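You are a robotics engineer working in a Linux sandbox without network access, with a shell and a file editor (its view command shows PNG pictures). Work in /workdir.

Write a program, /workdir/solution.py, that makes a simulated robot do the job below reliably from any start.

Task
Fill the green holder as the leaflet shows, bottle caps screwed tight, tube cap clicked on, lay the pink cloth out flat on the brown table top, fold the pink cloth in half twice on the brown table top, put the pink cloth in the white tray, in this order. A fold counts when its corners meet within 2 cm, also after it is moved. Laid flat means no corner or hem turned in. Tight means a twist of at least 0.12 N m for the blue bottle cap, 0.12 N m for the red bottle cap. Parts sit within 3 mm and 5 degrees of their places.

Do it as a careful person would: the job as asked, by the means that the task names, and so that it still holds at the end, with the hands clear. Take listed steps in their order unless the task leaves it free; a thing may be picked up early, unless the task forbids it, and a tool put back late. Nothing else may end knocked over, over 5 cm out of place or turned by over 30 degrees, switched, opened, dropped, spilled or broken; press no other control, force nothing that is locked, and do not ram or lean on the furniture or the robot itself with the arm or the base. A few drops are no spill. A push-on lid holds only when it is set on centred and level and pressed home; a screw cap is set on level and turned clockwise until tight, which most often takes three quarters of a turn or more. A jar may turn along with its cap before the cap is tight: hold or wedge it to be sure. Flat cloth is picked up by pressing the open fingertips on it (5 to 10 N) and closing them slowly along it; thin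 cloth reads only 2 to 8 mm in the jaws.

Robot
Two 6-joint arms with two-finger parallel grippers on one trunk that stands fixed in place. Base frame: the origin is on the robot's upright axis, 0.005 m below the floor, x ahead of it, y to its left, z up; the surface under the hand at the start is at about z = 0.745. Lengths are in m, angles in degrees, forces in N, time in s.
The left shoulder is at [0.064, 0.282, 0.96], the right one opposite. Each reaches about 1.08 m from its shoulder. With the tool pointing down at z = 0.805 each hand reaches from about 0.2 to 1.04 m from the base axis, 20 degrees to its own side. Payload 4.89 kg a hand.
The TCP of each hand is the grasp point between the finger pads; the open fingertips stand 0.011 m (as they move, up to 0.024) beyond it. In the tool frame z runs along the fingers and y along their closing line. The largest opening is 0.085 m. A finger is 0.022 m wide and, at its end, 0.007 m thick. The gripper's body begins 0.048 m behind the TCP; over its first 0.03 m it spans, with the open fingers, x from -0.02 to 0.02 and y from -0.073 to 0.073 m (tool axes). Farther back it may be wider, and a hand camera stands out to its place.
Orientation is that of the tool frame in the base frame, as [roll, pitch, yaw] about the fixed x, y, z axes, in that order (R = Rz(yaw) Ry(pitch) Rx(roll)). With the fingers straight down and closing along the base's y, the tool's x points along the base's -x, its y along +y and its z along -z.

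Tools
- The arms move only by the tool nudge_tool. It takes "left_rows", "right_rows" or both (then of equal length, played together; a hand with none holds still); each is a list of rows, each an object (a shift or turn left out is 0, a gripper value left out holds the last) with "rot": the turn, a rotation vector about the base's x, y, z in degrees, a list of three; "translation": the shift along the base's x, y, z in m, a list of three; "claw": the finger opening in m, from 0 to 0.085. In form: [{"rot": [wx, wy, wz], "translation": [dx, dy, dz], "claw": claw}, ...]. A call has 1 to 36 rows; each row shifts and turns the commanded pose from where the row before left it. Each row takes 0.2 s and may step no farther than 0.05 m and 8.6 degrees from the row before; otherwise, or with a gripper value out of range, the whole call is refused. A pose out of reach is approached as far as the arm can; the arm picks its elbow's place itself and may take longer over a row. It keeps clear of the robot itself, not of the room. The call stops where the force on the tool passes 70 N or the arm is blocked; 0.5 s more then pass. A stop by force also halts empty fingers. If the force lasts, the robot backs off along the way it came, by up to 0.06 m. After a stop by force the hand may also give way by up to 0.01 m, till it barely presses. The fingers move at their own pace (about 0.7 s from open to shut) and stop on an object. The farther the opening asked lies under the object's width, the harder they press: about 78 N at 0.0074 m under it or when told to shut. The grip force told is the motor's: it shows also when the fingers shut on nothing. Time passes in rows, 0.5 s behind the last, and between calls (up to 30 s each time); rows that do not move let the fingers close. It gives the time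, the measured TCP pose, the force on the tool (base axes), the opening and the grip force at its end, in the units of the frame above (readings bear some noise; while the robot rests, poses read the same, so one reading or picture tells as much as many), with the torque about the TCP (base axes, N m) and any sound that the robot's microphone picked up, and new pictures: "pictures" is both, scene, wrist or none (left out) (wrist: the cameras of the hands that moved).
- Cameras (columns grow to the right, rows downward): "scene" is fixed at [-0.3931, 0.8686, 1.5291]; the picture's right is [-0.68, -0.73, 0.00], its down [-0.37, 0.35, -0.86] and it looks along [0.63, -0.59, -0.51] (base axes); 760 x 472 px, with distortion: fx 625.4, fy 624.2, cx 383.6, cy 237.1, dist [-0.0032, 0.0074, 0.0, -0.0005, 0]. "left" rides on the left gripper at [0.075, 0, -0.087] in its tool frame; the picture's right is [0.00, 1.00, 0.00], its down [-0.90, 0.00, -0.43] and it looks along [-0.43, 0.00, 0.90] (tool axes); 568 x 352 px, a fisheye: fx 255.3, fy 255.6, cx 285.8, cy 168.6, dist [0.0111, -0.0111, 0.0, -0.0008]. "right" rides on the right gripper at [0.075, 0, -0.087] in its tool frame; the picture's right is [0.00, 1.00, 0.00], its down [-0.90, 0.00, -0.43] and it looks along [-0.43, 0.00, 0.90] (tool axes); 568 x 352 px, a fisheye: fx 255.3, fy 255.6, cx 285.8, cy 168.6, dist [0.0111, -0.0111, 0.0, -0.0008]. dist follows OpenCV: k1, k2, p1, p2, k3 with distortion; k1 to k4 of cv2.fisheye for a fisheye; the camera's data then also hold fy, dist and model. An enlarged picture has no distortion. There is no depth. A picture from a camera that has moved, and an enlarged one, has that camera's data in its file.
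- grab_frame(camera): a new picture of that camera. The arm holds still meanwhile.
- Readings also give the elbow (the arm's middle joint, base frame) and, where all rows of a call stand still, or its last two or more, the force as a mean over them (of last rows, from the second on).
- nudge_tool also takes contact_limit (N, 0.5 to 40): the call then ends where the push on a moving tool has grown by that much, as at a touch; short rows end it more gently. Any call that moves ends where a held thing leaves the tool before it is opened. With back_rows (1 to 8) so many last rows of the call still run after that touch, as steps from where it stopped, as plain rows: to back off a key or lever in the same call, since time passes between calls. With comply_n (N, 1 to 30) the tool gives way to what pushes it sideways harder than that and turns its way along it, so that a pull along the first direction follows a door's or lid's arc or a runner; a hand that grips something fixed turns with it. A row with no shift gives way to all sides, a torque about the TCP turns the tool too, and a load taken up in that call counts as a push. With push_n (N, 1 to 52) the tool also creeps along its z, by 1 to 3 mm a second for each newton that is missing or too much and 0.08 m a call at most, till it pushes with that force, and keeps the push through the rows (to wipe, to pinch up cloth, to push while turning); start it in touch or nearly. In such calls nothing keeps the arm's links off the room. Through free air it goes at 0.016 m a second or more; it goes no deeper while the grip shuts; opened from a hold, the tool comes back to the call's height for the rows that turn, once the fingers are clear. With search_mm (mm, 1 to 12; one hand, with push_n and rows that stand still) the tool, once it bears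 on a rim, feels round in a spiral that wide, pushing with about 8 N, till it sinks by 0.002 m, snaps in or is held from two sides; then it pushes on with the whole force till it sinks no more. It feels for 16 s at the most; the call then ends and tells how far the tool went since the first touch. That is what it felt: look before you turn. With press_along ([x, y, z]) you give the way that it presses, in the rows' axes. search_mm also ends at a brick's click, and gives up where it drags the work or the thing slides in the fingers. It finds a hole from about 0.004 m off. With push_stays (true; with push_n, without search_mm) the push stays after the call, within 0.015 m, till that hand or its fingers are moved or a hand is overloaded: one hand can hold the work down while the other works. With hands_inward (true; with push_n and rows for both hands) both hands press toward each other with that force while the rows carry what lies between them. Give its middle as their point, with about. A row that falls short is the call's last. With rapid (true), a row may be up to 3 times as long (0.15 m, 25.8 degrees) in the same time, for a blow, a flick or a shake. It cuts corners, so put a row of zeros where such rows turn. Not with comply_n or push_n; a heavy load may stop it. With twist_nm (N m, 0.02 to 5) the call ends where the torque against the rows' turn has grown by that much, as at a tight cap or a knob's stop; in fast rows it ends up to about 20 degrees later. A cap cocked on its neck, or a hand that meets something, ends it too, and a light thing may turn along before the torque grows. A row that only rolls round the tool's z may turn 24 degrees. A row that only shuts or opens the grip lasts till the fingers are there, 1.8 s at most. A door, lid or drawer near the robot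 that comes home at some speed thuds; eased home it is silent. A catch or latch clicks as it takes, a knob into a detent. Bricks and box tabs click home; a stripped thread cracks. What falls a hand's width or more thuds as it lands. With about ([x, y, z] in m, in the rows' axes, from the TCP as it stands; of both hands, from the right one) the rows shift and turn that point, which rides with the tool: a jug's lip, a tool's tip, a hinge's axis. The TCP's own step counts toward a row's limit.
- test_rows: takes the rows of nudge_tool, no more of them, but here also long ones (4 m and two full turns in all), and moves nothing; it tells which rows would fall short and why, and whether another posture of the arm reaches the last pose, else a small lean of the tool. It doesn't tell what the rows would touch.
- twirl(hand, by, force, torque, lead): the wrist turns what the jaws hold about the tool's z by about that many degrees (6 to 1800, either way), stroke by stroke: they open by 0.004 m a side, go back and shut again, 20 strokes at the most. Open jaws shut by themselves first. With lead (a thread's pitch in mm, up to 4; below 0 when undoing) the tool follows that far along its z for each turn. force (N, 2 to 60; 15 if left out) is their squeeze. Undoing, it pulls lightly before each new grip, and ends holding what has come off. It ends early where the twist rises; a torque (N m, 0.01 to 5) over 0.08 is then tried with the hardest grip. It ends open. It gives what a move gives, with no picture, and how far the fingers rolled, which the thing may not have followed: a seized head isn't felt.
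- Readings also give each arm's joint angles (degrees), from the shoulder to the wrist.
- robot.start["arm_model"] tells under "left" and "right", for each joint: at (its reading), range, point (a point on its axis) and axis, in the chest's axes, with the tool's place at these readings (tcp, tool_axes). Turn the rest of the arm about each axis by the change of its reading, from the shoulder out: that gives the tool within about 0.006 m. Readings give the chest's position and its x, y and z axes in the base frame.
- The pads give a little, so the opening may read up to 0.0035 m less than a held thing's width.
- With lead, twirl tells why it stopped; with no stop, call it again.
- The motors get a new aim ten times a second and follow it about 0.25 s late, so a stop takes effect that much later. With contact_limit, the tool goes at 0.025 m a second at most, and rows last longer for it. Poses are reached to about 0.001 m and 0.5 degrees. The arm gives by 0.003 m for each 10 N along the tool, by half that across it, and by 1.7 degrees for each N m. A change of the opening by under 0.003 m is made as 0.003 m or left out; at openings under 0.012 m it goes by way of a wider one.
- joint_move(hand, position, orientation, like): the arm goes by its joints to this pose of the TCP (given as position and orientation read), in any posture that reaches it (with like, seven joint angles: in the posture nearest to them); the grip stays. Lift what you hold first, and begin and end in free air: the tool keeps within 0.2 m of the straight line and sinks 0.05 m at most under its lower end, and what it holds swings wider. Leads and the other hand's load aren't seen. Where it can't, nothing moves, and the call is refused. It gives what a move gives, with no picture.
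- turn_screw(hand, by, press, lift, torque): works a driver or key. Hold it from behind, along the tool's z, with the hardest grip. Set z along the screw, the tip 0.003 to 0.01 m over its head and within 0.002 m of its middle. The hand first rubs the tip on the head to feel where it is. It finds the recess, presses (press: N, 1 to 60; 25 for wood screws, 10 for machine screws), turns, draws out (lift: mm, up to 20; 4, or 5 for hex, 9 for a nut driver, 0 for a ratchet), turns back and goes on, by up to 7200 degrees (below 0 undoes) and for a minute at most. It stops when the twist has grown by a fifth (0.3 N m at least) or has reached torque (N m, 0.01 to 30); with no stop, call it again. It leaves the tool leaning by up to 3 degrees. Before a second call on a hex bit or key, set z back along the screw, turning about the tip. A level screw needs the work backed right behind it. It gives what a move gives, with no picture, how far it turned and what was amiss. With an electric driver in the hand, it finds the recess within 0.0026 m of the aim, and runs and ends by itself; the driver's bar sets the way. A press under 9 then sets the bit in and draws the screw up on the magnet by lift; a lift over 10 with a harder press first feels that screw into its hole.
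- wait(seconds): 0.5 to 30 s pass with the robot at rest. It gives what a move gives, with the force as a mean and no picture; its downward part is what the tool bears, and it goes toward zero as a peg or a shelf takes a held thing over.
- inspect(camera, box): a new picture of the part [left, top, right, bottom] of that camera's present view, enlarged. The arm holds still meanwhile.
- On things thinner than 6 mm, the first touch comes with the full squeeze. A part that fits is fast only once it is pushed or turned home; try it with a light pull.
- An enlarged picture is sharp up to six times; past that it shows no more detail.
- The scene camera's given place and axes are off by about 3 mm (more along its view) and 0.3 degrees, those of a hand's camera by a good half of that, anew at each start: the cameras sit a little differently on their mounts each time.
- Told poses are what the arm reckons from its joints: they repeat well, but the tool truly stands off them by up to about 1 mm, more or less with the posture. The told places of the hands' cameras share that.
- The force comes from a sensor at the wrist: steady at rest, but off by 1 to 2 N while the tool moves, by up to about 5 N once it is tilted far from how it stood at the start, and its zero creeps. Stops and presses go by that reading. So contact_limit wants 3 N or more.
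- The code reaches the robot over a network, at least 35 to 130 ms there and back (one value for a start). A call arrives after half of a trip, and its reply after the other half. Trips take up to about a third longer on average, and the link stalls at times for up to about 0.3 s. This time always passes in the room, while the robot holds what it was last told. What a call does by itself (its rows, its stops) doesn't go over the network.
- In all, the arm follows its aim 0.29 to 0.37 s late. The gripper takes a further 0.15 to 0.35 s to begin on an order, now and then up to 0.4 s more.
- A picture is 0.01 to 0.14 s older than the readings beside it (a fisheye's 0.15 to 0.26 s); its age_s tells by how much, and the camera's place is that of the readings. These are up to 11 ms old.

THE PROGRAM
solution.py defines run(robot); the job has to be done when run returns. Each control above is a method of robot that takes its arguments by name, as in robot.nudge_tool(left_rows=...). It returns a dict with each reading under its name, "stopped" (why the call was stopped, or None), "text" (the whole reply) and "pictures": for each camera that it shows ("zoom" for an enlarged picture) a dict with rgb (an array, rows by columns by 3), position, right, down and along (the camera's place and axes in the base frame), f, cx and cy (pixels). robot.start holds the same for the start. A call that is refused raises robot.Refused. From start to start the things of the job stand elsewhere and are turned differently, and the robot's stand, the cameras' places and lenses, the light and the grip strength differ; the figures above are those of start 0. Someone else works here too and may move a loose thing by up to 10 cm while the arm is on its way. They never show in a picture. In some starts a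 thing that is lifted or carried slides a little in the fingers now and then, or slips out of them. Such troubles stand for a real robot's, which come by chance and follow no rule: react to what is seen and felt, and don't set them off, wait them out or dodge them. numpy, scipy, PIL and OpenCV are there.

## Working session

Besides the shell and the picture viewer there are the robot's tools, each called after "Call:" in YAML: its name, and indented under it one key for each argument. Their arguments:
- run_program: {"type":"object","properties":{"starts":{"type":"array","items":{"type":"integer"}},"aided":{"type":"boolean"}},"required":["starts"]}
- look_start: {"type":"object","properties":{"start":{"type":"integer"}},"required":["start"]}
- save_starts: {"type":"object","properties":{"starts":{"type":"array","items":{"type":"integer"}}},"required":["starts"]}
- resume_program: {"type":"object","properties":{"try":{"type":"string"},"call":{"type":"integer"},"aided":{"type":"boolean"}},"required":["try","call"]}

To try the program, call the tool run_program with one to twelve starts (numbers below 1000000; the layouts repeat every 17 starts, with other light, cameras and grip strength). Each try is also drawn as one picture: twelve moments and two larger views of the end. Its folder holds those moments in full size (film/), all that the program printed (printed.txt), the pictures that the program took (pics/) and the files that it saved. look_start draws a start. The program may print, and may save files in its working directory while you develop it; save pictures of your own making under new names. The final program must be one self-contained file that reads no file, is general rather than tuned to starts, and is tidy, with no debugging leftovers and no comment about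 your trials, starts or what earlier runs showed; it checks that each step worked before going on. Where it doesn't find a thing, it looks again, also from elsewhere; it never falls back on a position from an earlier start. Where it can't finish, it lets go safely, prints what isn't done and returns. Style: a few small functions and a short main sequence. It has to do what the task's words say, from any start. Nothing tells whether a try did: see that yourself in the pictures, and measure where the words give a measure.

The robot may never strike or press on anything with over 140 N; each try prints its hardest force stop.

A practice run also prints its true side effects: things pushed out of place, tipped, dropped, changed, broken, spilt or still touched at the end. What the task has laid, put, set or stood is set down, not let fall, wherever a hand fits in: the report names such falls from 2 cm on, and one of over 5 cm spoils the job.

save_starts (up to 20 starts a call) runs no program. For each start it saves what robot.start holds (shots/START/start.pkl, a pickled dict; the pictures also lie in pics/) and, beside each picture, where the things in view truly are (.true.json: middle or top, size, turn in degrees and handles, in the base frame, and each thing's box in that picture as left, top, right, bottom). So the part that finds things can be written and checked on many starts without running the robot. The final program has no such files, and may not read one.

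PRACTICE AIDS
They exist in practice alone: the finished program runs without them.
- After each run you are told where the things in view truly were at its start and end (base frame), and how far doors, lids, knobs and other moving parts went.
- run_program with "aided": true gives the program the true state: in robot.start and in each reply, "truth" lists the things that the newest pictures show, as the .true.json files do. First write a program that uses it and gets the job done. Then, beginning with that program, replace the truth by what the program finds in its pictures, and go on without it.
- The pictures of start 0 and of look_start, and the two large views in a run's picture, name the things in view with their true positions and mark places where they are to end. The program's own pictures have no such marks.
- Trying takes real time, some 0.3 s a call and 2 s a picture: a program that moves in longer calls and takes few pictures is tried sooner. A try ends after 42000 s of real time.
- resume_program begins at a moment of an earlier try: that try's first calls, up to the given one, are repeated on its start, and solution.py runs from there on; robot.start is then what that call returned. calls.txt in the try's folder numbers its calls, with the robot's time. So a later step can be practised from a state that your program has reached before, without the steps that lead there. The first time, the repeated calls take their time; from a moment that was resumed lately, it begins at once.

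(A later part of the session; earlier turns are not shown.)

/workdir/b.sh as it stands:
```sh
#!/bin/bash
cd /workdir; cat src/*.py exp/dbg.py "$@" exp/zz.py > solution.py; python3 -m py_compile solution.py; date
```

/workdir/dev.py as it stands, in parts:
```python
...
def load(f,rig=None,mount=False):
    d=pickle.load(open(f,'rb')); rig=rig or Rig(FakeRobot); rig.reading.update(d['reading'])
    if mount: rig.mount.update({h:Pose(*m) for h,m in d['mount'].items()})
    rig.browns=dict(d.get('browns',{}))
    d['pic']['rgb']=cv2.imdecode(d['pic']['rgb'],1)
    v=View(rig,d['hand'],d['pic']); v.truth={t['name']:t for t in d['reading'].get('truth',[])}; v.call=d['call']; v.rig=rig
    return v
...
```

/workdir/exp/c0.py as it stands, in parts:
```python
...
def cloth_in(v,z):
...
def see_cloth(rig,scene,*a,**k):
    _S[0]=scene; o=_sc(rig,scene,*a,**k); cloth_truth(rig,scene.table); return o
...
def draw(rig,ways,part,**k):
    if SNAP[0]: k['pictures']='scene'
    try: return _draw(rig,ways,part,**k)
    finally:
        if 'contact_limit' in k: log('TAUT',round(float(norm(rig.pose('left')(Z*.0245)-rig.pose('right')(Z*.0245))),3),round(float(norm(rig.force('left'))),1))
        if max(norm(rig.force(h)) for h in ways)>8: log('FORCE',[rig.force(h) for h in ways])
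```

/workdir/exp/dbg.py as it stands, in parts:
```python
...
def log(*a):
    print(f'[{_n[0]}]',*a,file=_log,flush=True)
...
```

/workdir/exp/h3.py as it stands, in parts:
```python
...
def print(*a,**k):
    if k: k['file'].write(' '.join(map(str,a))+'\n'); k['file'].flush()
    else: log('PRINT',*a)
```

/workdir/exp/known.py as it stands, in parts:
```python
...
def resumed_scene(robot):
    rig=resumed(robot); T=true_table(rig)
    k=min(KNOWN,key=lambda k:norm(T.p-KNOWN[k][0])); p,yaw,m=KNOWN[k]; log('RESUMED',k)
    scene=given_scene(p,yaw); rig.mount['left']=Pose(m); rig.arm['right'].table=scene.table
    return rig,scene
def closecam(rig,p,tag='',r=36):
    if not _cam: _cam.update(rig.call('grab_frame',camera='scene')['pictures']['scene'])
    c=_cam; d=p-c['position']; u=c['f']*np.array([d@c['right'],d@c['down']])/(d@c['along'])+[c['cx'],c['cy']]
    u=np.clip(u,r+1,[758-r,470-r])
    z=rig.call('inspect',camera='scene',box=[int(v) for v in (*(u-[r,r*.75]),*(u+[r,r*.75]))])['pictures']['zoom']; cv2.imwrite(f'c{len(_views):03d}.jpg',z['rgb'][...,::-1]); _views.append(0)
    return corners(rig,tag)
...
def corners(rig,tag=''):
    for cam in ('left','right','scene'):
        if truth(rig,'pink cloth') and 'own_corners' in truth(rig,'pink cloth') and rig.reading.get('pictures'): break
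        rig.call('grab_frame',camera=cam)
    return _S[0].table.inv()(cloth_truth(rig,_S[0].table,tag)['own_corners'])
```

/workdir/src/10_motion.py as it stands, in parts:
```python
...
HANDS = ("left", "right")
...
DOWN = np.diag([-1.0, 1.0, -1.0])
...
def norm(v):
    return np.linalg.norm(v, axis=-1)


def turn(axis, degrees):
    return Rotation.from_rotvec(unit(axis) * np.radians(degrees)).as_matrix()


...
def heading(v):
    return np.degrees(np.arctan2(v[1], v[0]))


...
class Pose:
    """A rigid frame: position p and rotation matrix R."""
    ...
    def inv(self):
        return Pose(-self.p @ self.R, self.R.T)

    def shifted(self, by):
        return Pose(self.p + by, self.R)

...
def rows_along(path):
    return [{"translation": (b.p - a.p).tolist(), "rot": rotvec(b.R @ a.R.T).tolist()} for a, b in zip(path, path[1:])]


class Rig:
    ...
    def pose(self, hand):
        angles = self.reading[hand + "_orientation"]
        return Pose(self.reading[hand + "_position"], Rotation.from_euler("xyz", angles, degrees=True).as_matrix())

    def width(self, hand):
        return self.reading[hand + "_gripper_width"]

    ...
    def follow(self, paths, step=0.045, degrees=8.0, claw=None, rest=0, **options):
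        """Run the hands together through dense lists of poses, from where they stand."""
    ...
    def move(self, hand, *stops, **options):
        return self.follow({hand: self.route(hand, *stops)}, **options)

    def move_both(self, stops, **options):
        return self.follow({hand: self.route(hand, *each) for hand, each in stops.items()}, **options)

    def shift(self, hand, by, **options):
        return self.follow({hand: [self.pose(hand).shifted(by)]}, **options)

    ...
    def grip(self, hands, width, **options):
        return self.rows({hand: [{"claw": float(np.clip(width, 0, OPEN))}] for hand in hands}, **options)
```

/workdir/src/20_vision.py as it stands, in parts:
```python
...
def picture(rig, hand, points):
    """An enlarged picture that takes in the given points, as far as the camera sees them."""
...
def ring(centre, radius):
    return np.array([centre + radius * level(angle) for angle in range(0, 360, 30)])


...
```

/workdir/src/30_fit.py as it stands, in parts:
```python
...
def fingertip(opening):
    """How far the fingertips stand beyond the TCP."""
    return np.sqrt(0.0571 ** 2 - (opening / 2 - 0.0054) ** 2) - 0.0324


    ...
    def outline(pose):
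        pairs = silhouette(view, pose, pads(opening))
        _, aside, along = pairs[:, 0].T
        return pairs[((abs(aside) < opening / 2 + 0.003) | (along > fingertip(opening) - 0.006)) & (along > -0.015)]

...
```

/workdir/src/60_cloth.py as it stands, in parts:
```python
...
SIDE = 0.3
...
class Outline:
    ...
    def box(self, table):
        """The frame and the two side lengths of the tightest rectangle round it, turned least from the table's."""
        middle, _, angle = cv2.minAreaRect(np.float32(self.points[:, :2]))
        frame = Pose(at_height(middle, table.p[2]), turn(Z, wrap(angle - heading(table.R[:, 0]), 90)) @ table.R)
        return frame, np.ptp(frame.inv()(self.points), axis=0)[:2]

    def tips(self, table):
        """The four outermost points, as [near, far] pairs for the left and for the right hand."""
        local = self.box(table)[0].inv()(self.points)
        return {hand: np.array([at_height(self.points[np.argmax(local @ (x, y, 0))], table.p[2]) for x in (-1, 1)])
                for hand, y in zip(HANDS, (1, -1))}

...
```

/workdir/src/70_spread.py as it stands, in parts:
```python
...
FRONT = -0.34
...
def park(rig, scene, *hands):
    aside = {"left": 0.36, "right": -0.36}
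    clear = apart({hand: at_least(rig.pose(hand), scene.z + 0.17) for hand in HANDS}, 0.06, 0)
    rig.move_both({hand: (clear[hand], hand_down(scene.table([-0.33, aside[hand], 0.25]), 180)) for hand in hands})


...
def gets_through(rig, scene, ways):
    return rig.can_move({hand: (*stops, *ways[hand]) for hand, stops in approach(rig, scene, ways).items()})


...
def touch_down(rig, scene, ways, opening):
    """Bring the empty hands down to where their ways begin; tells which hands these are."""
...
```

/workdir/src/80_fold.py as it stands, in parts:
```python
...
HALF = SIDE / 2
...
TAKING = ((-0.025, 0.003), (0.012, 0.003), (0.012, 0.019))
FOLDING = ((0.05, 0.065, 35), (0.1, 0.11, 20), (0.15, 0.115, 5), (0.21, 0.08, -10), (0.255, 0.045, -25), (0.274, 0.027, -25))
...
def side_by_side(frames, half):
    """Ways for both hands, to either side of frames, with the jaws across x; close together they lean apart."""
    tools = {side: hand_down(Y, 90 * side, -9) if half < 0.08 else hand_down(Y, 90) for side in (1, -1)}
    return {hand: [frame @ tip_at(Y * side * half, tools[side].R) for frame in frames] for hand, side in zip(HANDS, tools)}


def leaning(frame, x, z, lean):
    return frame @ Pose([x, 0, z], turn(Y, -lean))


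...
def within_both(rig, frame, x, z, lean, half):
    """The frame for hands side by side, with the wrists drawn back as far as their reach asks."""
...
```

```bash
cd /workdir && cat src/40_scene.py | head -150; sed -n 1,60p src/30_fit.py
```

```text
# ---------------------------------------------------------------- the things and the holder

def turned(*profile):
    """Sections of a round body from (z, radius) pairs."""
    return [(z, r, r, r) for z, r in profile]


def rounded(a, b, height, r):
    """Sections of a box with rounded edges."""
    steps = ((0, 1), (0.3 * r, 0.3), (r, 0), (height - r, 0), (height - 0.3 * r, 0.3), (height, 1))
    return [(z, a - r * inset, b - r * inset, r * (1 - inset) + 0.1) for z, inset in steps]


def distance_to(sections, points):
    """About how far points (in the body's frame) are outside a body."""
    z, *sizes = np.array(sections, float).T / 1000
    a, b, r = (np.interp(points[:, 2], z, size) for size in sizes)
    corner = abs(points[:, :2]) - np.c_[a - r, b - r]
    out = np.c_[norm(np.maximum(corner, 0)) + np.minimum(corner.max(axis=1), 0) - r,
                np.maximum(z[0] - points[:, 2], points[:, 2] - z[-1])]
    return norm(np.maximum(out, 0)) + np.minimum(out.max(axis=1), 0)


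class Thing:
    """A loose part: convex bodies round its z axis, from its foot up, and where it was seen last.

    It is held at the height hold, squeezed by give (mm). A dark end is not fitted; it only tells how the thing lies.
    """

    def __init__(self, name, colours, bodies, hold, dark_end=None, give=4):
        self.name, self.colours, self.hold, self.give = name, colours, hold / 1000, give / 1000
        self.bodies, self.dark_end = bodies + [dark_end] * bool(dark_end), dark_end
        self.solids = [solid(body) for body in bodies]
        self.coloured, self.corners = np.concatenate(self.solids), np.concatenate([solid(body) for body in self.bodies])
        self.points = np.concatenate([spread(solid(body)) for body in self.bodies])
        self.half = np.array(bodies[0])[:, 1:3].max(axis=0) / 1000
        self.round, self.height = np.ptp(self.half) < 0.002, self.corners[:, 2].max()
        self.pose, self.trust, self.home = None, 0.0, False

    @property
    def upright(self):
        return self.pose.R[2, 2] > 0.97

    @property
    def middle(self):
        return self.pose(Z * self.height / 2)

    def mask(self, view):
        mask = cv2.morphologyEx(np.uint8(view.mask(*self.colours)), cv2.MORPH_CLOSE, np.ones((3, 3), np.uint8))
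        return cv2.fillPoly(mask, [np.int32(patch) for patch in outlines(mask, 100)], 1)

    def fit(self, view, pose, freedom, hidden=0):
        return fit(view, self.mask(view), lambda at: silhouette(view, at, self.solids), pose, freedom, view.hidden | hidden)

    def resting(self, R):
        """Its pose, turned so, on a level surface with its middle over the origin."""
        return Pose(at_height(-R[:, 2] * self.height / 2, -np.min(self.corners @ R[2])), R)

    def rests(self):
        """The ways it can lie on a level surface: for each face, its poses all the way round."""
        for R in [np.eye(3), turn(X, 90)] + [turn(Y, 90)] * (not self.round):
            yaws = [0] if self.round and R[2, 2] > 0.5 else range(0, 360, 12)
            yield [self.resting(turn(Z, yaw) @ R) for yaw in yaws]

    def laid_over(self, view, hull, pose):
        """A pose shifted to lie under a patch of a picture, and how well the two overlap."""
        for _ in range(2):
            middles = view.on_plane([middle_of(hull), middle_of(self.drawn(view, pose))], pose(self.coloured)[:, 2].mean())
            pose = pose.shifted(middles[0] - middles[1])
        return pose, self.overlap(view, hull, pose)

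    def drawn(self, view, pose):
        return cv2.convexHull(np.float32(view.pixels(pose(self.coloured))))

    def overlap(self, view, hull, pose):
        drawn = self.drawn(view, pose)
        both = cv2.intersectConvexConvex(hull, drawn)[0]
        return both / (cv2.contourArea(hull) + cv2.contourArea(drawn) - both) * self.end_seen(view, pose)

    def askew(self, views, hulls):
        """The pose, turned any way, that best explains a patch in each of several views; and how well."""
        rays = [unit(view.on_plane(middle_of(hull), 0)[0] - view.camera.p) for view, hull in zip(views, hulls)]
        across = [np.eye(3) - np.outer(ray, ray) for ray in rays]
        middle = np.linalg.solve(sum(across), sum(each @ view.camera.p for each, view in zip(across, views)))
        placed = lambda u: Pose(middle).varied(u * np.repeat([0.02, 1], 3)) @ Pose(-Z * self.coloured[:, 2].max() / 2)
        misfit = lambda u: 1 - np.mean([self.overlap(view, hull, placed(u)) for view, hull in zip(views, hulls)])
        starts = sorted(np.c_[np.zeros((300, 3)), Rotation.random(300, 0).as_rotvec()], key=misfit)[:4]
        best = min((minimize(misfit, u, method="Nelder-Mead", options={"initial_simplex": u + 0.2 * np.eye(7, 6), "maxfev": 300})
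                    for u in starts), key=lambda result: result.fun)
        return placed(best.x), 1 - best.fun

    def shows(self, view, pose, mask):
        """How much of its place in a picture lies in a mask."""
        place = cv2.erode(shadow(view, pose, self.solids), np.ones((3, 3), np.uint8)) > 0
        return mask[place].sum() / max(place.sum(), 1)

    def sighting(self, view, guess):
        """The fitted pose on the table, and how far outline and colours bear it out."""
        pose, share = self.fit(view, guess, ANY_PLACE)
        tint = self.shows(view, pose, self.mask(view)) ** 0.5 * min(1, self.shows(view, pose, view.mask(self.colours[0])) / 0.3)
        whole = view.holds(view.pixels(pose(self.coloured))).mean()
        return pose, share * tint * whole * self.end_seen(view, pose) * (1 if self.dark_end or pose.R[2, 2] > 0.9 else 0.9)

    def hollow(self, view):
        """Whether the middle of a cap's upper end is darker than its rim."""
        rim, middle = (sample(view.light, view.pixels(ring(self.pose(Z * self.height), r))[None]).mean() for r in (0.0098, 0.004))
        return rim - middle > 0.12

    def end_seen(self, view, pose):
        """A factor from 0.75 to 1 for how well a dark end shows where this pose puts it."""
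        if not self.dark_end:
            return 1.0
        spots = view.pixels(pose(np.outer(np.linspace(0.72, 0.92, 6) * self.height, Z)))
        return 0.75 + 0.25 * np.mean((sample(view.light, spots[None]) < -0.4) & view.holds(spots))


def make_things():
    neck = [turned((61.5, 7.5), (70.5, 7.5), (74.5, 3.6)), turned((74, 3.7), (81, 1.9))]
    screw_cap = [turned((0, 11.3), (19.3, 11.3), (22.7, 9.6))]
    return {thing.name: thing for thing in (
        Thing("cleaner bottle", ("white", "blue", "teal"), [rounded(19, 12, 62, 4)] + neck, 47),
        Thing("anti-static bottle", ("white", "red", "orange"), [rounded(15, 11, 62, 4)] + neck, 47),
        Thing("block", ("teal",), [rounded(14, 20, 52.4, 3)], 39, give=9),
        Thing("blower", ("orange",), [turned((0, 11), (7, 16.6), (20, 18.3), (34, 19), (46, 17.6), (53, 12.6), (61, 4.5))],
              38, turned((61, 4.2), (92, 1.8)), give=8),
        Thing("tube", ("purple",), [turned((0, 11), (61, 11)), turned((61, 8.4), (66, 7.8), (72, 3.4))], 48),
        Thing("brush", ("yellow",), [[(0, 6.2, 5.4, 4), (2, 8, 7, 5.5), (75, 8, 7, 5.5)]], 64, turned((75, 6.5), (115, 7.5))),
        Thing("blue cap", ("blue",), screw_cap, 14),
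        Thing("red cap", ("red",), screw_cap, 14),
        Thing("tube cap", ("white",), [turned((0, 11.4), (15.8, 11.4))], 13))}


# The holder's frame lies in the middle of its top, with the labelled front toward -x.
HOLDER = [(-26, 31, 126, 0), (0, 31, 126, 0)]
POCKETS = {"cleaner bottle": (98, 12.7, 19.7, 0), "anti-static bottle": (52, 11.7, 15.7, 0),
           "brush": (18, 8.7, 8.7, 8.7), "tube": (-12, 11.7, 11.7, 11.7),
           "blower": (-54, 19.7, 19.7, 19.7), "block": (-101, 20.7, 14.7, 0)}
POCKET_DEPTH = 0.022
TABLE_FROM_HOLDER = Pose([0.059, -0.315, -0.026])
LEAFLET_FROM = 0.02
TRAY, TRAY_RIM, TRAY_Y = 0.22, 0.02, -0.33
ANY_PLACE = (0.01, 0.01, 0, 0, 0, 10)


def holder_rims():
    loops = [solid(HOLDER[1:])[::-1]] + [solid([(0, *size)], Y * y / 1000) for y, *size in POCKETS.values()]
    return np.concatenate([around(loop, loop, 0.002) for loop in loops])



# ---------------------------------------------------------------- fitting shapes to pictures

def solid(sections, offset=(0, 0, 0)):
    """Corner points of a convex body from its sections: (z, half x, half y, corner radius), in mm."""
    c, s, _ = np.array([level(angle) for angle in np.arange(5.625, 360, 11.25)]).T
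    rings = [np.c_[np.sign(c) * (a - r) + r * c, np.sign(s) * (b - r) + r * s, np.full(len(c), z)]
             for z, a, b, r in sections]
    return np.concatenate(rings) / 1000 + offset


def shadow(view, pose, solids):
    """The pixels that the solids cover."""
    mask = np.zeros(view.shape, np.uint8)
    for corners in solids:
        hull = cv2.convexHull(np.int32(np.clip(view.pixels(pose(corners)), -4000, 4000) * 16))
        cv2.fillConvexPoly(mask, hull, 1, shift=4)
    return mask


def around(loop, spots, step):
    """Points round a closed loop, evenly spread by its spots, each with a second one a little farther on."""
    run = np.r_[0, np.cumsum(norm(spots - np.roll(spots, -1, axis=0)))]
    marks = np.arange(step / 2, run[-1] - step / 4, step)
    return np.stack([np.stack([np.interp(at, run, np.r_[axis, axis[0]]) for axis in loop.T], axis=1)
                     for at in (marks, marks + step / 4)], axis=1)


def silhouette(view, pose, solids):
    """The solids' common outline in a view, clockwise, as pairs of points in their own frame."""
    inside, pairs = cv2.erode(shadow(view, pose, solids), np.ones((5, 5), np.uint8)), []
    for corners in solids:
        spots = np.float32(view.pixels(pose(corners)))
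        order = cv2.convexHull(spots, returnPoints=False)[:, 0]
        pairs.append(around(corners[order], spots[order], max(2.0, cv2.arcLength(spots[order], True) / 150)))
    pairs = np.concatenate(pairs)
    return pairs[sample(inside, view.pixels(pose(pairs)))[:, 0] == 0]


def sample(image, spots):
    return cv2.remap(np.float32(image), *np.float32(spots).transpose(2, 0, 1), cv2.INTER_LINEAR,
                     borderMode=cv2.BORDER_REPLICATE)


def edges(view, mask, spots, normals, reach):
    """How far along each normal the mask ends at an edge of the picture; nan where it does not."""
    steps = np.arange(-reach - 3, reach + 3.01, 0.25)
    lines = spots[:, None] + normals[:, None] * steps[:, None]
    leaving = -ndimage.gaussian_filter1d(sample(mask, lines), 8, axis=1, order=1) * 20
    contrast = norm(ndimage.gaussian_filter1d(sample(np.sqrt(view.rgb), lines), 3, axis=1, order=1))
    score = (leaving > 0.5) * (abs(steps) <= reach) * contrast ** 0.5 / (1 + (steps / reach) ** 2)
    return np.where(score.max(axis=1) > 0, steps[score.argmax(axis=1)], np.nan)


def fit(view, mask, outline, pose, freedom, hidden=0, reach=0.005):
    """Shift and turn a shape till its outline lies on the mask's edges; gives the pose and the share that agrees.

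    freedom tells how far it may go along (m) and about (degrees) x, y and z; hidden pixels do not count.
    """
```

```bash
cd /workdir && grep -n "def fingertip" -A32 src/*.py | cut -d- -f2- | head -70; echo; for f in exp/f8.py exp/f9.py exp/fx.py; do echo "== $f"; cat $f; done; ls runs/045_start0; grep -n "def scoop\|def gather" -A22 runs/045_start0/*.py 2>/dev/null | head -50
```

```text
src/30_fit.py:82:def fingertip(opening):
83-    """How far the fingertips stand beyond the TCP."""
84-    return np.sqrt(0.0571 ** 2 - (opening / 2 - 0.0054) ** 2) - 0.0324
85-
86-
87-def both_fingers(sections, opening, outward):
88-    return [solid(sections, (0, side * (opening / 2 + outward), fingertip(opening))) for side in (1, -1)]
89-
90-
91-@functools.cache
92-def pads(opening):
93-    return both_fingers([(z, half, 3.2, 0) for z, half in ((-37, 11), (-4, 11), (-1.2, 9.8), (0, 7))], opening, 0.0032)
94-
95-
96-def fingers(opening):
97-    """Pads, finger backs, links and palm, in the tool frame."""
98-    links = [np.array([(x, side * y, z) for x in (-half, half)]) for side in (1, -1) for half, y, z in (
99-        (0.016, opening / 2, fingertip(opening) - 0.038), (0.016, opening / 2 + 0.014, fingertip(opening) - 0.038),
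100-        (0.012, opening / 2 + 0.034, fingertip(opening) - 0.046), (0.014, 0.075, -0.075), (0.02, 0.01, -0.085))]
101-    return (pads(opening) + both_fingers([(-38, 8, 4, 0), (-13, 8, 4, 0), (-7, 5, 3, 0)], opening, 0.010)
102-            + [np.concatenate(links[:5]), np.concatenate(links[5:]), solid([(-100, 20, 45, 0), (-48, 20, 15, 0)])])
103-
104-
105-@functools.cache
106-def hand_points(opening):
107-    """Points spread over the whole hand with its wrist and camera, in the tool frame."""
108-    rest = [solid([(-260, 45, 45, 45), (-100, 38, 38, 38)]), solid([(-125, 80, 18, 0), (-83, 80, 18, 0)], (0.022, 0, 0))]
109-    return np.concatenate([spread(corners) for corners in fingers(opening) + rest])
110-
111-
112-@functools.cache
113-def hand_tree():
114-    return KDTree(hand_points(OPEN))

== exp/f8.py
_d2=draw
def draw(rig,ways,part,**k):
    try: return _d2(rig,ways,part,**k)
    finally: closecam(rig,np.mean([rig.pose(h).p for h in ways],axis=0)-Z*.03,'drawn',50)
def run(robot):
    rig=resumed(robot); scene=given_scene([0.7647,-0.0732,0.745],5); rig.arm['right'].table=scene.table
    o=put_away(rig,scene); log(o.box(scene.table)[1],scene.table.inv()(o.box(scene.table)[0].p)); closecam(rig,o.centre,'',40)
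_g=Rig.grip
def _g2(self,*a,**k):
    _g(self,*a,**k); closecam(self,self.pose('right').p-Z*.03,'grip',40)
Rig.grip=_g2
== exp/f9.py
def run(robot):
    rig=resumed(robot); scene=given_scene([0.7647,-0.0732,0.745],5); T=rig.arm['right'].table=scene.table; h='right'
    cam=lambda tag,r=50: closecam(rig,rig.pose(h).p-Z*.03,tag,r)
    park(rig,scene,'left'); tray=find_tray(rig,scene); F,sides=see_cloth(rig,scene,h).box(T)
    global SCOOP_LEAN; SCOOP_LEAN=45
    frame=F@Pose(R=turn(Z,-90)); y=-sides[0]/2-.002
    rig.move(h, scooping(rig, frame, y, 0.12), scooping(rig, frame, y, 0.033), claw=PINCH)
    rig.shift(h, -Z * 0.02, step=0.003, contact_limit=3)
    rig.follow({h: [rig.pose(h).shifted(frame.R @ (0, by, 0.0005)) for by in (0, 0.042)]}, step=0.006)
    rig.rows({h: [{"claw": PINCH * share} for share in (2 / 3, 1 / 3, 0)] + [{}] * 3}); log('W',rig.width(h)); cam('shut')
    way=[scooping(rig,frame,y+.035,.045)]
    for k in range(9):
        frame=frame@Pose([0,.025,0],turn(Z,10))@Pose([0,-.025-.005,0]); way.append(scooping(rig,frame,y+.035,.045))
    rig.move(h,*way[:6],step=.012,degrees=5); cam('half')
    rig.move(h,*way[6:],step=.012,degrees=5); cam('turned')
    rig.move(h,*[scooping(rig, tray, y, z) for y, z in ((0.13, 0.042), (0.06, 0.042), (0.01, 0.038), (-0.025, 0.03))],step=.014,degrees=4); cam('in')
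    rig.grip([h], 0.03)
    rig.shift(h, -rig.pose(h).R[:, 2] * 0.02 + Z * 0.05, step=0.01)
    see_cloth(rig, scene, h, y=TRAY_Y)
== exp/fx.py
def closecam(rig,p,tag='',r=36):
    c=dict(position=[-0.3931,0.8686,1.5291],right=[-0.6834,-0.7301,0.0],down=[-0.3718,0.348,-0.8606],along=[0.6283,-0.5881,-0.5093])
    d=p-c['position']; u=625*np.array([d@c['right'],d@c['down']])/(d@c['along'])+[383.6,237.1]
    z=rig.call('inspect',camera='scene',box=[int(v) for v in (*(u-[r,r*.75]),*(u+[r,r*.75]))])['pictures']['zoom']; cv2.imwrite(f'c{len(_views):03d}.jpg',z['rgb'][...,::-1]); _views.append(0)
    cloth_truth(rig,_S[0].table,tag)
def tpinch(rig,scene,h,point,side,opening,push,tilt=0,n=3,lift=0.03,back=True):
    R=hand_down(point,side).R; R=turn(R[:,0],tilt)@R
    pose=tip_at(point+Z*abs(np.sin(np.radians(tilt)))*opening/2,R)
    rig.move(h,at_least(rig.pose(h),scene.z+.08),pose.shifted(Z*.06),pose.shifted(Z*.012),claw=opening)
    rig.follow({h:[pose.shifted(-Z*0.02)]},step=0.003,contact_limit=4)
    closing=[{}]*2+[{'claw':float(opening*s)} for s in np.linspace(1,0,n+1)[1:]]+[{}]*2
    t=rig.reading['time']; rig.rows({h:closing},push_n=push); t=rig.reading['time']-t
    rig.follow({h:[rig.pose(h).shifted(Z*lift)]},step=0.01,claw=0)
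    log('TP',opening,push,tilt,n,'w',rig.width(h),rig.reading[h+'_grip_force'],round(t,1))
    closecam(rig,point+Z*.02,r=50)
    if back:
        rig.shift(h,-Z*(lift-.003),step=.01)
        rig.rows({h:[{}]*2+[{'claw':float(min(.085,opening+.005)*s)} for s in np.linspace(0,1,n+1)[1:]]},push_n=5)
        rig.shift(h,Z*.05)
c001.jpg
c002.jpg
c003.jpg
c004.jpg
c005.jpg
c006.jpg
calls.txt
film
film.png
log.txt
pics
printed.txt
solution.py
view000.pkl
view001.pkl
view005.pkl
```

```bash
cd /workdir && ls runs/065_start10 runs/065_start10/pics | head -40; grep -v "^\[[0-9]*\]     t=" runs/065_start10/log.txt | cut -c1-220 | head -20; cat cm.py; cat lg.sh
```

```text
runs/065_start10:
c000.jpg
c001.jpg
calls.txt
film
film.png
log.txt
pics
printed.txt
solution.py
view000.pkl
view001.pkl

runs/065_start10/pics:
301_zoom.json
301_zoom.png
304_zoom.json
304_zoom.png
309_scene.json
309_scene.png
314_scene.json
314_scene.png
319_scene.json
319_scene.png
324_scene.json
324_scene.png
329_scene.json
329_scene.png
334_scene.json
334_scene.png
337_zoom.json
337_zoom.png
[0] RESUMED 10
[2] OUTLINE v 0 area 0.26 edges [] [([-0.217, 0.104], 89, 2.6, [154, 146]), ([-0.213, -0.052], 95, 1.9, [147, 153]), ([-0.063, -0.048], 95, 1.9, [145, 147]), ([-0.062, 0.101], 99, 3.0, [154, 144])]
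[2] CLOTH  [[-0.071, 0.097, 0.008], [-0.063, 0.097, 0.007], [-0.072, 0.098, 0.005], [-0.068, 0.097, 0.005]] 0.27 0.755
[2] CLOTH  [[-0.071, 0.097, 0.008], [-0.063, 0.097, 0.007], [-0.072, 0.098, 0.005], [-0.068, 0.097, 0.005]] 0.27 0.755
[6] F [2.7 0.4 2.6] [1.8 0.  3.1] [np.float64(0.0059), np.float64(0.0063)]
[7] CLOTH  [[-0.102, 0.1, 0.008], [-0.092, 0.1, 0.008], [-0.097, 0.104, 0.005], [-0.093, 0.102, 0.006]] 0.26 0.752
[7] MOVED (-1, 3) [[-25, 6, 1], [-24, 6, 0], [-29, 4, 1], [-31, 2, 0]]
[11] F [-0.3  1.1  1.9] [-1.5  0.2  3.6] [np.float64(0.0058), np.float64(0.0052)]
[12] CLOTH  [[-0.073, 0.098, 0.008], [-0.075, 0.099, 0.007], [-0.086, 0.104, 0.004], [-0.082, 0.102, 0.003]] 0.26 0.749
[12] MOVED (1, 3) [[11, 0, -3], [11, 0, -1], [17, -1, -1], [29, -2, 0]]
[16] F [ 5.1  0.5 10.4] [4.1 0.2 8.9] [np.float64(0.005), np.float64(0.0056)]
[17] CLOTH  [[-0.103, 0.098, 0.008], [-0.097, 0.094, 0.008], [-0.101, 0.101, 0.004], [-0.097, 0.099, 0.004]] 0.26 0.752
[17] MOVED (-1, 10) [[-15, -3, 1], [-16, -3, 0], [-22, -5, 1], [-30, 0, 0]]
[21] F [-2.6 -0.1  9. ] [-3.   1.   9.2] [np.float64(0.003), np.float64(0.0051)]
[22] CLOTH  [[-0.083, 0.095, 0.008], [-0.087, 0.096, 0.006], [-0.095, 0.101, 0.004], [-0.094, 0.101, 0.002]] 0.26 0.75
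[22] MOVED (1, 10) [[3, 2, -2], [6, 0, 0], [10, 1, -2], [20, -3, 0]]
[26] F [10.8  0.2 23.3] [10.  -0.8 23.9] [np.float64(0.002), np.float64(0.005)]
[27] CLOTH  [[-0.114, 0.096, 0.006], [-0.096, 0.082, 0.009], [-0.1, 0.088, 0.005], [-0.099, 0.088, 0.004]] 0.27 0.759
[27] MOVED (-1, 25) [[-4, -13, 2], [-4, -13, 1], [-9, -13, 3], [-31, 1, -2]]
[31] F [-9.9  0.7 25.8] [-8.9  1.3 23.7] [np.float64(0.0034), np.float64(0.0052)]
import cv2,glob,sys,numpy as np
# cm.py RUNGLOB [cols w] [pattern]: montage of cloth views
cols=int(sys.argv[2]) if len(sys.argv)>2 else 5; w=int(sys.argv[3]) if len(sys.argv)>3 else 300
pat=sys.argv[4] if len(sys.argv)>4 else 'c*.jpg'
ims=[]
for d in sorted(glob.glob('runs/'+sys.argv[1])):
  for f in sorted(glob.glob(d+'/'+pat)):
    i=cv2.imread(f); s=w/max(i.shape[:2]); i=cv2.resize(i,None,fx=s,fy=s,interpolation=cv2.INTER_AREA)
    c=np.zeros((int(w*(0.63 if 'scene' in pat else 1))+1,w+1,3),np.uint8); i=i[:c.shape[0],:c.shape[1]]; c[:i.shape[0],:i.shape[1]]=i
    cv2.putText(c,d.split('start')[1]+':'+f.split('/')[-1][:4],(3,14),0,.5,(255,255,0),1); ims.append(c)
ims+=[ims[0]*0]*(-len(ims)%cols)
cv2.imwrite('m.png',np.vstack([np.hstack(ims[i:i+cols]) for i in range(0,len(ims),cols)]))
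#!/bin/bash
# lg.sh run [pattern] : log lines without plain calls
grep -vE '^\[[0-9]+\]     t=' runs/$1/log.txt | cut -c1-${2:-260}
```

```bash
cd /workdir && cat > exp/g8.py <<'E'
_z0=[]
def rel(rig,c0,tag):
    c=corners(rig); d=((c-c0)*1000)[np.argsort(_z0[0])]; log('MOVED',tag,d.round().astype(int).tolist(),'max',round(1000*norm(c[:,None]-c).max())); return c
def pinned(frame,y,w,h=.0048):
    R=frame.R@turn(X,np.degrees(np.arcsin(h/(w+.0064))))@DOWN
    return Pose(frame([0,y,.0056])-R@(0,w/2,fingertip(w)),R)
def gather(rig,scene,frame,y0,d,w0,h='right'):
    cam=lambda tag,r=30: closecam(rig,rig.pose(h).p-Z*.02,tag,r)
    p=pinned(frame,y0+d,w0)
    rig.move(h,p.shifted(Z*.1),p.shifted(Z*.015),claw=w0)
    rig.follow({h:[p.shifted(-Z*.004)]},step=.003,contact_limit=3)
    ws=np.linspace(w0,.013,round((w0-.013)/.004)+1)
    rows=[{}]*3+rows_along([pinned(frame,y0+d,w) for w in [*ws,.007]])+[{} for _ in range(3)]
    rows=[dict(r) for r in rows]
    for r,w in zip(rows[2:],[*ws[1:],0]): r['claw']=float(w)
    rig.rows({h:rows},push_n=5,press_along=[0,0,-1])
    log('GATHER',d,w0,rig.width(h),rig.reading[h+'_grip_force']); cam('shut')
def run(robot):
    rig,scene=resumed_scene(robot); h='right'
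    park(rig,scene,'left')
    frame,sides=see_cloth(rig,scene,h).box(scene.table); c=corners(rig); _z0.append(c[:,2])
    gather(rig,scene,frame,-sides[1]/2,.03,.04)
    rig.follow({h:[rig.pose(h).shifted(Z*.035)]},step=.01,claw=0); closecam(rig,rig.pose(h).p-Z*.03,'lifted',40); rel(rig,c,'lift')
    rig.follow({h:[rig.pose(h).shifted(frame.R@(0,-.1,0))]},step=.014); closecam(rig,rig.pose(h).p-Z*.03,'drag',40); rel(rig,c,'drag')
    rig.follow({h:[rig.pose(h).shifted(frame.R@(0,.1,.15))]},step=.014,rest=3); closecam(rig,rig.pose(h).p-Z*.09,'hang',60); rel(rig,c,'hang')
    rig.follow({h:[rig.pose(h).shifted(frame.R@v) for v in ((0,0,-.04),(0,-.03,-.075),(0,-.12,-.165),(0,-.14,-.18))]},step=.014); closecam(rig,rig.pose(h).p-Z*.03,'laid',60); rel(rig,c,'laid')
    rig.grip([h],.03); rig.shift(h,Z*.05)
    see_cloth(rig,scene,h); rel(rig,c,'end')
E
./b.sh exp/k0.py exp/c0.py exp/h1.py exp/res.py exp/known.py exp/g8.py
```

```text
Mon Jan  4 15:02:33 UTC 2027
```

Call:
resume_program:
  try: "runs/064_start10"
  call: 260
  aided: true

```text
start 10: the program ran to its end; ended at 715 s after 21 calls; force stops 0; side effects: none; picture: runs/066_start10/film.png
truly, at the start (base frame, m): cleaner dropper bottle middle [0.646, 0.278, 0.777], turned -122.0 degrees; anti-static dropper bottle middle [0.571, 0.332, 0.777], turned -171.0 degrees; yellow dusting brush middle [0.522, 0.293, 0.744], turned 90.0 degrees; purple swab tube middle [0.527, 0.206, 0.773], turned 81.0 degrees; orange dust blower middle [0.648, -0.017, 0.783], turned -34.0 degrees; teal polishing block middle [0.588, 0.444, 0.763], turned 143.0 degrees; blue bottle cap middle [0.576, 0.174, 0.748], turned -175.0 degrees; red bottle cap middle [0.555, 0.037, 0.748], turned -148.0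 degrees; white tube cap middle [0.656, 0.124, 0.745], turned 1.0 degrees; pink cloth middle [0.658, -0.137, 0.753], its own corners [[0.667, -0.08, 0.738], [0.727, -0.158, 0.738], [0.715, -0.253, 0.738], [0.602, -0.123, 0.742]], 29% lying open; brown table top top [0.774, -0.081, 0.737], turned -93.0 degrees; tray top [0.607, -0.403, 0.741], turned -93.0 degrees; white tray middle [0.607, -0.403, 0.747], turned -93.0 degrees; wiping kit leaflet middle [0.914, 0.103, 0.869], turned -92.0 degrees
truly, at the end (base frame, m): cleaner dropper bottle middle [0.734, 0.335, 0.781], turned -91.0 degrees; anti-static dropper bottle middle [0.732, 0.289, 0.781], turned -92.0 degrees; yellow dusting brush middle [0.73, 0.255, 0.798], turned 103.0 degrees; purple swab tube middle [0.729, 0.225, 0.777], turned 21.0 degrees; orange dust blower middle [0.727, 0.183, 0.787], turned -68.0 degrees; teal polishing block middle [0.724, 0.136, 0.767], turned 87.0 degrees; blue bottle cap middle [0.734, 0.335, 0.815], turned -70.0 degrees; red bottle cap middle [0.732, 0.289, 0.815], turned -32.0 degrees; white tube cap middle [0.729, 0.225, 0.811], turned -61.0 degrees; pink cloth middle [0.63, -0.149, 0.747], its own corners [[0.707, -0.159, 0.738], [0.68, -0.148, 0.738], [0.656, -0.029, 0.745], [0.652, -0.027, 0.743]], 29% lying open; brown table top top [0.774, -0.081, 0.737], turned -93.0 degrees; tray top [0.607, -0.403, 0.741], turned -93.0 degrees; wiping kit leaflet middle [0.914, 0.103, 0.869], turned -92.0 degrees; white tray middle [0.607, -0.403, 0.747], turned -93.0 degrees
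```

```bash
cd /workdir && grep -E "MOVED|GATHER|CRASH|push_n" runs/066_start10/log.txt | cut -c1-260; python3 cm.py '066*' 4 400
```

```text
[6]     t=697.9 w=35 nudge {'push_n': 5, 'press_along': [0, 0, -1]} r:[0.6338, -0.1052, 0.7667] [158.7, 0.6, 176.9] F[0.5, 3.1, 9.7] T[0.01, -0.03, 0.1] w0.002 g54.5 
[6] GATHER 0.03 0.04 0.002 54.5
[10] MOVED lift [[1, 2, -2], [2, 2, -1], [2, -4, 1], [20, -29, -2]] max 38
[12] MOVED drag [[-41, -14, 4], [-39, -15, 4], [26, -120, 0], [39, -150, -3]] max 157
[14] MOVED hang [[-41, -42, 0], [-37, -44, 2], [-18, -159, 42], [2, -122, 73]] max 128
[16] MOVED laid [[-55, -49, 1], [-46, -52, 2], [-26, -168, -5], [10, -179, -6]] max 143
[20] MOVED end [[-55, -49, 2], [-46, -52, 4], [-26, -168, -5], [10, -179, -6]] max 143
```

View /workdir/m.png

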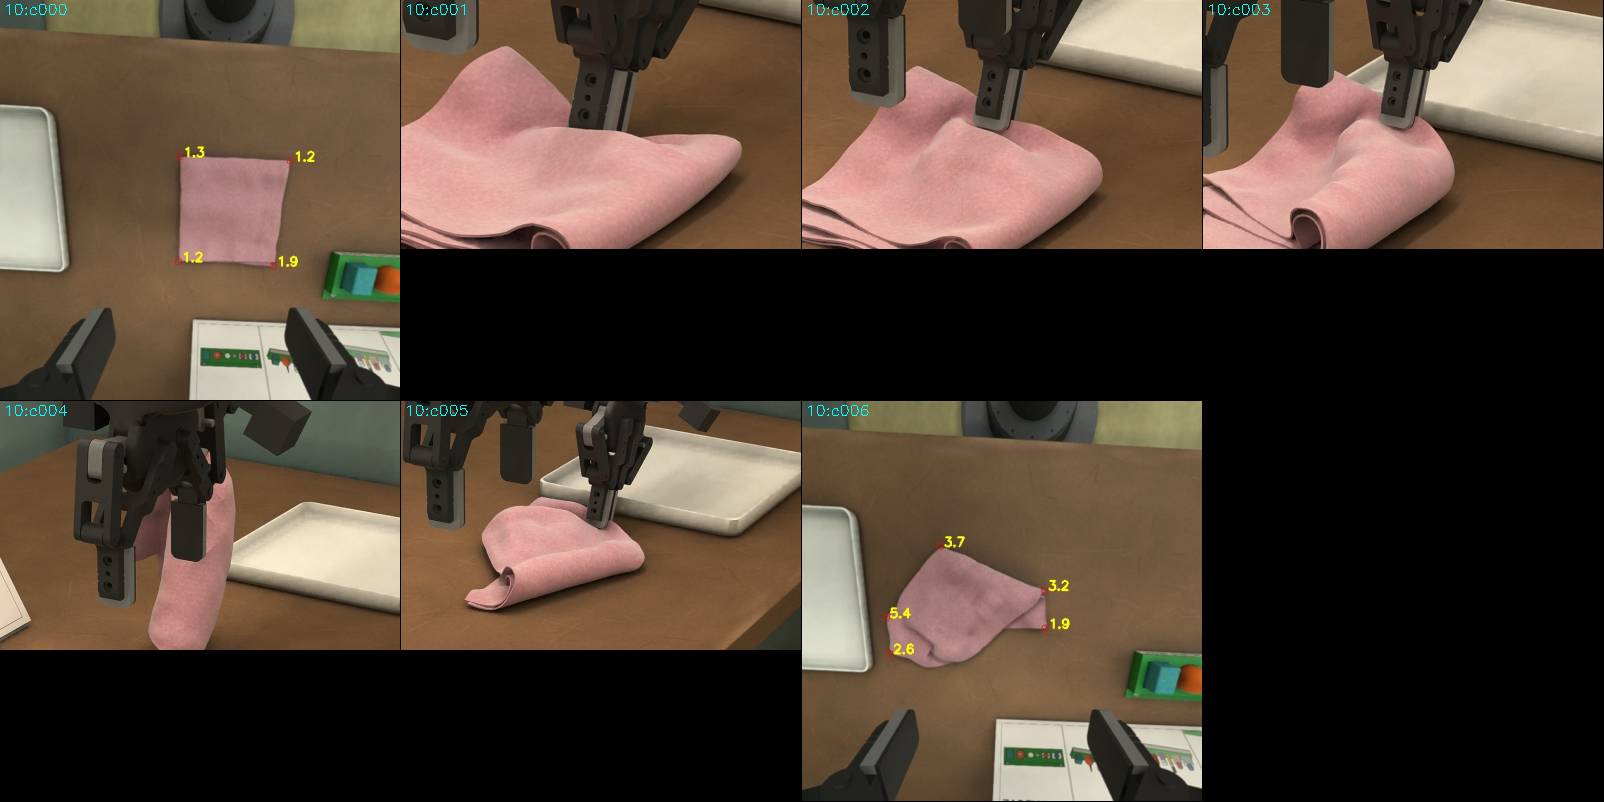

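```bash
cd /workdir; sed -n 222,264p runs/064_start10/calls.txt | cut -c1-110; python3 cs.py '064*'; python3 - <<'E'
import json,glob,numpy as np
seen={}
for d in sorted(glob.glob('shots/*')):
    s=int(d.split('/')[1])
    if s%17 in seen: continue
    for f in glob.glob(d+'/pics/*scene.true.json'):
        t=json.load(open(f)); t=t if isinstance(t,list) else t.get('things',t)
        for x in t:
            if x['name']=='white tray': seen[s%17]=(x['centre'],x['yaw'])
for k in sorted(seen):
    c,yaw=seen[k]; a=np.radians(yaw+90); R=np.array([[np.cos(a),-np.sin(a)],[np.sin(a),np.cos(a)]])
    p=np.array(c[:2])+R@[.07,.075]
    print(k,c,round(yaw+90,1),round(np.linalg.norm(p-[.06,.42]),3))
E
```

```text
222 590.4 s test_rows
223 592.8 s nudge_tool
224 595.1 s nudge_tool
225 596.1 s wait
226 598.8 s nudge_tool
227 601.1 s nudge_tool
228 601.2 s inspect
229 601.4 s test_rows
230 603.8 s nudge_tool
231 606.0 s nudge_tool
232 607.9 s nudge_tool
233 609.5 s nudge_tool
234 611.7 s nudge_tool
235 613.9 s nudge_tool
236 613.9 s inspect
237 614.1 s test_rows
238 617.9 s nudge_tool
239 619.8 s nudge_tool
240 633.4 s nudge_tool
241 634.5 s nudge_tool
242 640.5 s nudge_tool
243 643.6 s nudge_tool
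244 645.1 s nudge_tool
245 647.5 s nudge_tool
246 650.8 s nudge_tool
247 653.8 s nudge_tool
248 653.8 s inspect
249 654.0 s test_rows
250 654.2 s test_rows
251 658.4 s nudge_tool
252 660.3 s nudge_tool
253 663.2 s nudge_tool
254 666.0 s nudge_tool
255 671.7 s nudge_tool
256 673.5 s nudge_tool
257 675.2 s nudge_tool
258 678.9 s nudge_tool
259 681.8 s nudge_tool
260 681.8 s inspect
261 683.0 s nudge_tool
262 683.1 s inspect
263 683.3 s test_rows
264 687.5 s nudge_tool
064_start10 0.93e4 STR 0.98e4 FLAT@11(skew -2) 0.49e2 
     first_fold@23 [291, 1, 6] [295, 2, 13] box 0.2988 0.1515 0.486 0.26e0 
     second_fold@35 max 9 [[-3,1,-1],[6,0,1],[-2,0,2],[1,0,-1]] box 0.1557 0.1557 0.26 0.26e0 
     tray@37 max 9 [[-3,1,-1],[6,0,1],[-2,0,2],[1,0,-1]] box 0.1556 0.1557 0.26 w0.0031 0.26e0 
     tray@54 max 24 [[7,-2,-3],[11,-7,4],[-9,6,1],[-8,2,-3]] box 0.1593 0.1565 0.259 w0.0043 0.26e0 
     tray@70 max 33 [[4,5,-3],[5,-6,5],[-19,9,0],[9,-8,-2]] box 0.1591 0.1582 0.261 w0.0035 0.25e0 
     tray@86 max 29 [[2,10,-1],[15,-14,2],[-8,4,3],[-8,-1,-2]] box 0.1573 0.1554 0.252 w0.0035 0.26e0 
     tray@102 max 37 [[4,17,-2],[8,-19,4],[-17,7,0],[6,-4,-3]] box 0.1577 0.1618 0.26
0 [0.644, -0.415, 0.755] 5.0 0.994
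1 [0.773, -0.394, 0.755] 2.0 1.073
2 [0.676, -0.379, 0.755] -1.0 0.999
3 [0.66, -0.364, 0.746] 5.0 0.967
4 [0.732, -0.291, 0.75] 4.0 0.97
5 [0.662, -0.41, 0.759] -3.0 1.016
6 [0.62, -0.369, 0.752] -6.0 0.963
7 [0.678, -0.416, 0.747] 1.0 1.024
8 [0.822, -0.358, 0.743] 3.0 1.084
9 [0.628, -0.446, 0.75] -5.0 1.025
10 [0.607, -0.403, 0.747] -3.0 0.975
11 [0.614, -0.415, 0.74] -2.0 0.987
12 [0.754, -0.385, 0.757] 3.0 1.051
13 [0.661, -0.429, 0.759] 0.0 1.024
14 [0.743, -0.321, 0.756] 6.0 0.995
15 [0.633, -0.339, 0.752] -4.0 0.946
16 [0.778, -0.353, 0.759] 2.0 1.049
```

```bash
cd /workdir && cat > exp/g9.py <<'E'
S_OVER=.022
def far_end(rig, scene, strip):
    view = picture(rig, "left", ring(strip(X * SIDE), 0.11))
    local = strip.inv()(cloth_in(view, scene.z).points)
    x = np.median(local[(abs(local[:, 1]) < 0.06) & (local[:, 0] > SIDE - 0.05), 0])
    ys = local[local[:, 0] > x - 0.03, 1]
    log('FAR',x,ys.min(),ys.max(),strip.inv()(scene.table(corners(rig))).round(4).tolist())
    return strip @ Pose([x - SIDE, (ys.min() + ys.max()) / 2, 0])
def second_fold(rig, scene, outline):
    near, far = np.mean(list(outline.tips(scene.table).values()), axis=0)
    strip, half = Pose(near, turn(Z, heading(far - near))), HALF / 2 - 0.02
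    edge = FRONT - scene.table.inv()(near)[0]
    drawn = strip @ Pose(X * (edge - S_OVER - .148))
    lifting = [within_both(rig, drawn, *place, half) for place in ((.078,.115,25),(.15,.115,5))]
    options = (side_by_side([leaning(strip, edge + x, z, lean) for x, z in TAKING] + lifting, half) for lean in (45, 40, 35, 30))
    ways = next((ways for ways in options if gets_through(rig, scene, ways)), None)
    touch_down(rig, scene, ways, 0.05)
    rig.move_both({hand: way[1:3] for hand, way in ways.items()}, step=0.005, contact_limit=8)
    closing = [{"claw": claw, "translation": (-0.002 * strip.R[:, 0]).tolist()} for claw in np.linspace(0.042, 0, 6).tolist()]
    rig.rows({hand: closing + [{}] * 4 for hand in HANDS})
    draw(rig, ways, slice(3, None), step=0.014, degrees=5, claw=0, rest=1)
    closecam(rig,drawn([.17,0,.05]),'up',60)
    drawn = far_end(rig, scene, drawn)
    draw(rig, side_by_side([within_both(rig, drawn, *place, half) for place in FOLDING[3:]], half), slice(None), step=0.014, degrees=5)
    rig.grip(HANDS, 0.05)
    rig.follow({hand: [rig.pose(hand).shifted(Z * 0.06)] for hand in HANDS}, step=0.015)
    closecam(rig,drawn([.2,0,.0]),'folded',45)
    park(rig, scene, *HANDS)
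    o=see_cloth(rig, scene); log('BOX',scene.table.inv()(o.box(scene.table)[0].p),o.box(scene.table)[1])
def run(robot):
    rig,scene=resumed_scene(robot)
    second_fold(rig,scene,see_cloth(rig,scene))
E
./b.sh exp/k0.py exp/c0.py exp/h1.py exp/res.py exp/known.py exp/g9.py
```

```text
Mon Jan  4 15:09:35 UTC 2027
```

Call:
resume_program:
  try: "runs/064_start10"
  call: 248
  aided: true

```text
start 10: the program ran to its end; ended at 686 s after 20 calls; force stops 0; side effects: none; picture: runs/067_start10/film.png
truly, at the start (base frame, m): cleaner dropper bottle middle [0.646, 0.278, 0.777], turned -122.0 degrees; anti-static dropper bottle middle [0.571, 0.332, 0.777], turned -171.0 degrees; yellow dusting brush middle [0.522, 0.293, 0.744], turned 90.0 degrees; purple swab tube middle [0.527, 0.206, 0.773], turned 81.0 degrees; orange dust blower middle [0.648, -0.017, 0.783], turned -34.0 degrees; teal polishing block middle [0.588, 0.444, 0.763], turned 143.0 degrees; blue bottle cap middle [0.576, 0.174, 0.748], turned -175.0 degrees; red bottle cap middle [0.555, 0.037, 0.748], turned -148.0 degrees; white tube cap middle [0.656, 0.124, 0.745], turned 1.0 degrees; pink cloth middle [0.658, -0.137, 0.753], its own corners [[0.667, -0.08, 0.738], [0.727, -0.158, 0.738], [0.715, -0.253, 0.738], [0.602, -0.123, 0.742]], 29% lying open; brown table top top [0.774, -0.081, 0.737], turned -93.0 degrees; tray top [0.607, -0.403, 0.741], turned -93.0 degrees; white tray middle [0.607, -0.403, 0.747], turned -93.0 degrees; wiping kit leaflet middle [0.914, 0.103, 0.869], turned -92.0 degrees
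truly, at the end (base frame, m): cleaner dropper bottle middle [0.734, 0.335, 0.781], turned -91.0 degrees; anti-static dropper bottle middle [0.732, 0.289, 0.781], turned -92.0 degrees; yellow dusting brush middle [0.73, 0.255, 0.798], turned 103.0 degrees; purple swab tube middle [0.729, 0.225, 0.777], turned 21.0 degrees; orange dust blower middle [0.727, 0.183, 0.787], turned -68.0 degrees; teal polishing block middle [0.724, 0.136, 0.767], turned 87.0 degrees; blue bottle cap middle [0.734, 0.335, 0.815], turned -70.0 degrees; red bottle cap middle [0.732, 0.289, 0.815], turned -32.0 degrees; white tube cap middle [0.729, 0.225, 0.811], turned -61.0 degrees; pink cloth middle [0.504, -0.04, 0.741], its own corners [[0.573, 0.023, 0.747], [0.582, 0.022, 0.746], [0.573, 0.032, 0.74], [0.577, 0.03, 0.741]], 27% lying open; brown table top top [0.774, -0.081, 0.737], turned -93.0 degrees; tray top [0.607, -0.403, 0.741], turned -93.0 degrees; white tray middle [0.607, -0.403, 0.747], turned -93.0 degrees; wiping kit leaflet middle [0.914, 0.103, 0.869], turned -92.0 degrees
```

```bash
cd /workdir && ./lg.sh 067_start10; python3 cm.py '067*' 3 500
```

```text
[0] RESUMED 10
[2] OUTLINE v 0 area 0.486 edges [0.297, 0.293] [([-0.069, -0.05], 87, 2.1, [147, 295]), ([-0.068, 0.1], 80, 2.6, [296, 146]), ([-0.366, -0.051], 92, 1.8, [296, 146]), ([-0.362, 0.096], 101, 0.4, [145, 295])]
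[2] CLOTH  [[-0.364, 0.094, -0.004], [-0.362, 0.097, 0.003], [-0.071, 0.098, 0.009], [-0.069, 0.096, 0.009]] 0.51 0.751
[3] NOGO left hand would fall short: row 15 (row 15: the arm would meet the robot's body; short by 0.004 m and 0.0 degrees; another posture of the arm reaches the last pose) right hand would fall short: row 15
[11] CLOTH up [[-0.361, 0.093, 0.124], [-0.361, 0.092, 0.134], [-0.205, 0.103, 0.008], [-0.202, 0.101, 0.009]] 0.31 0.87
[12] OUTLINE v 2 area 0.212 edges [] [([-0.328, 0.098], 87, 0.4, [118, 130]), ([-0.19, -0.052], 84, 0.9, [151, 116]), ([-0.195, 0.101], 84, 3.2, [132, 150]), ([-0.305, -0.051], 110, 0.4, [114, 41])]
[12] CLOTH  [[-0.361, 0.093, 0.124], [-0.361, 0.092, 0.134], [-0.205, 0.103, 0.008], [-0.202, 0.101, 0.009]] 0.31 0.87
[12] FAR 0.31305328518440245 -0.07806084678118433 0.07707543432344983 [[0.1491, 0.0697, 0.1241], [0.1491, 0.0687, 0.1341], [0.3058, 0.0786, 0.0081], [0.3089, 0.0767, 0.0091]]
[16] CLOTH folded [[-0.204, 0.094, 0.011], [-0.195, 0.093, 0.01], [-0.205, 0.103, 0.004], [-0.201, 0.101, 0.005]] 0.27 0.754
[19] OUTLINE v 4 area 0.26 edges [] [([-0.352, 0.103], 86, 3.0, [152, 148]), ([-0.201, 0.1], 89, 4.6, [149, 153]), ([-0.202, -0.055], 95, 2.8, [149, 142]), ([-0.347, -0.051], 100, 1.7, [142, 150])]
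[19] CLOTH  [[-0.204, 0.094, 0.011], [-0.195, 0.093, 0.01], [-0.205, 0.103, 0.004], [-0.201, 0.101, 0.005]] 0.27 0.754
[19] BOX [-0.2743  0.0249  0.    ] [0.1556 0.1572]
```

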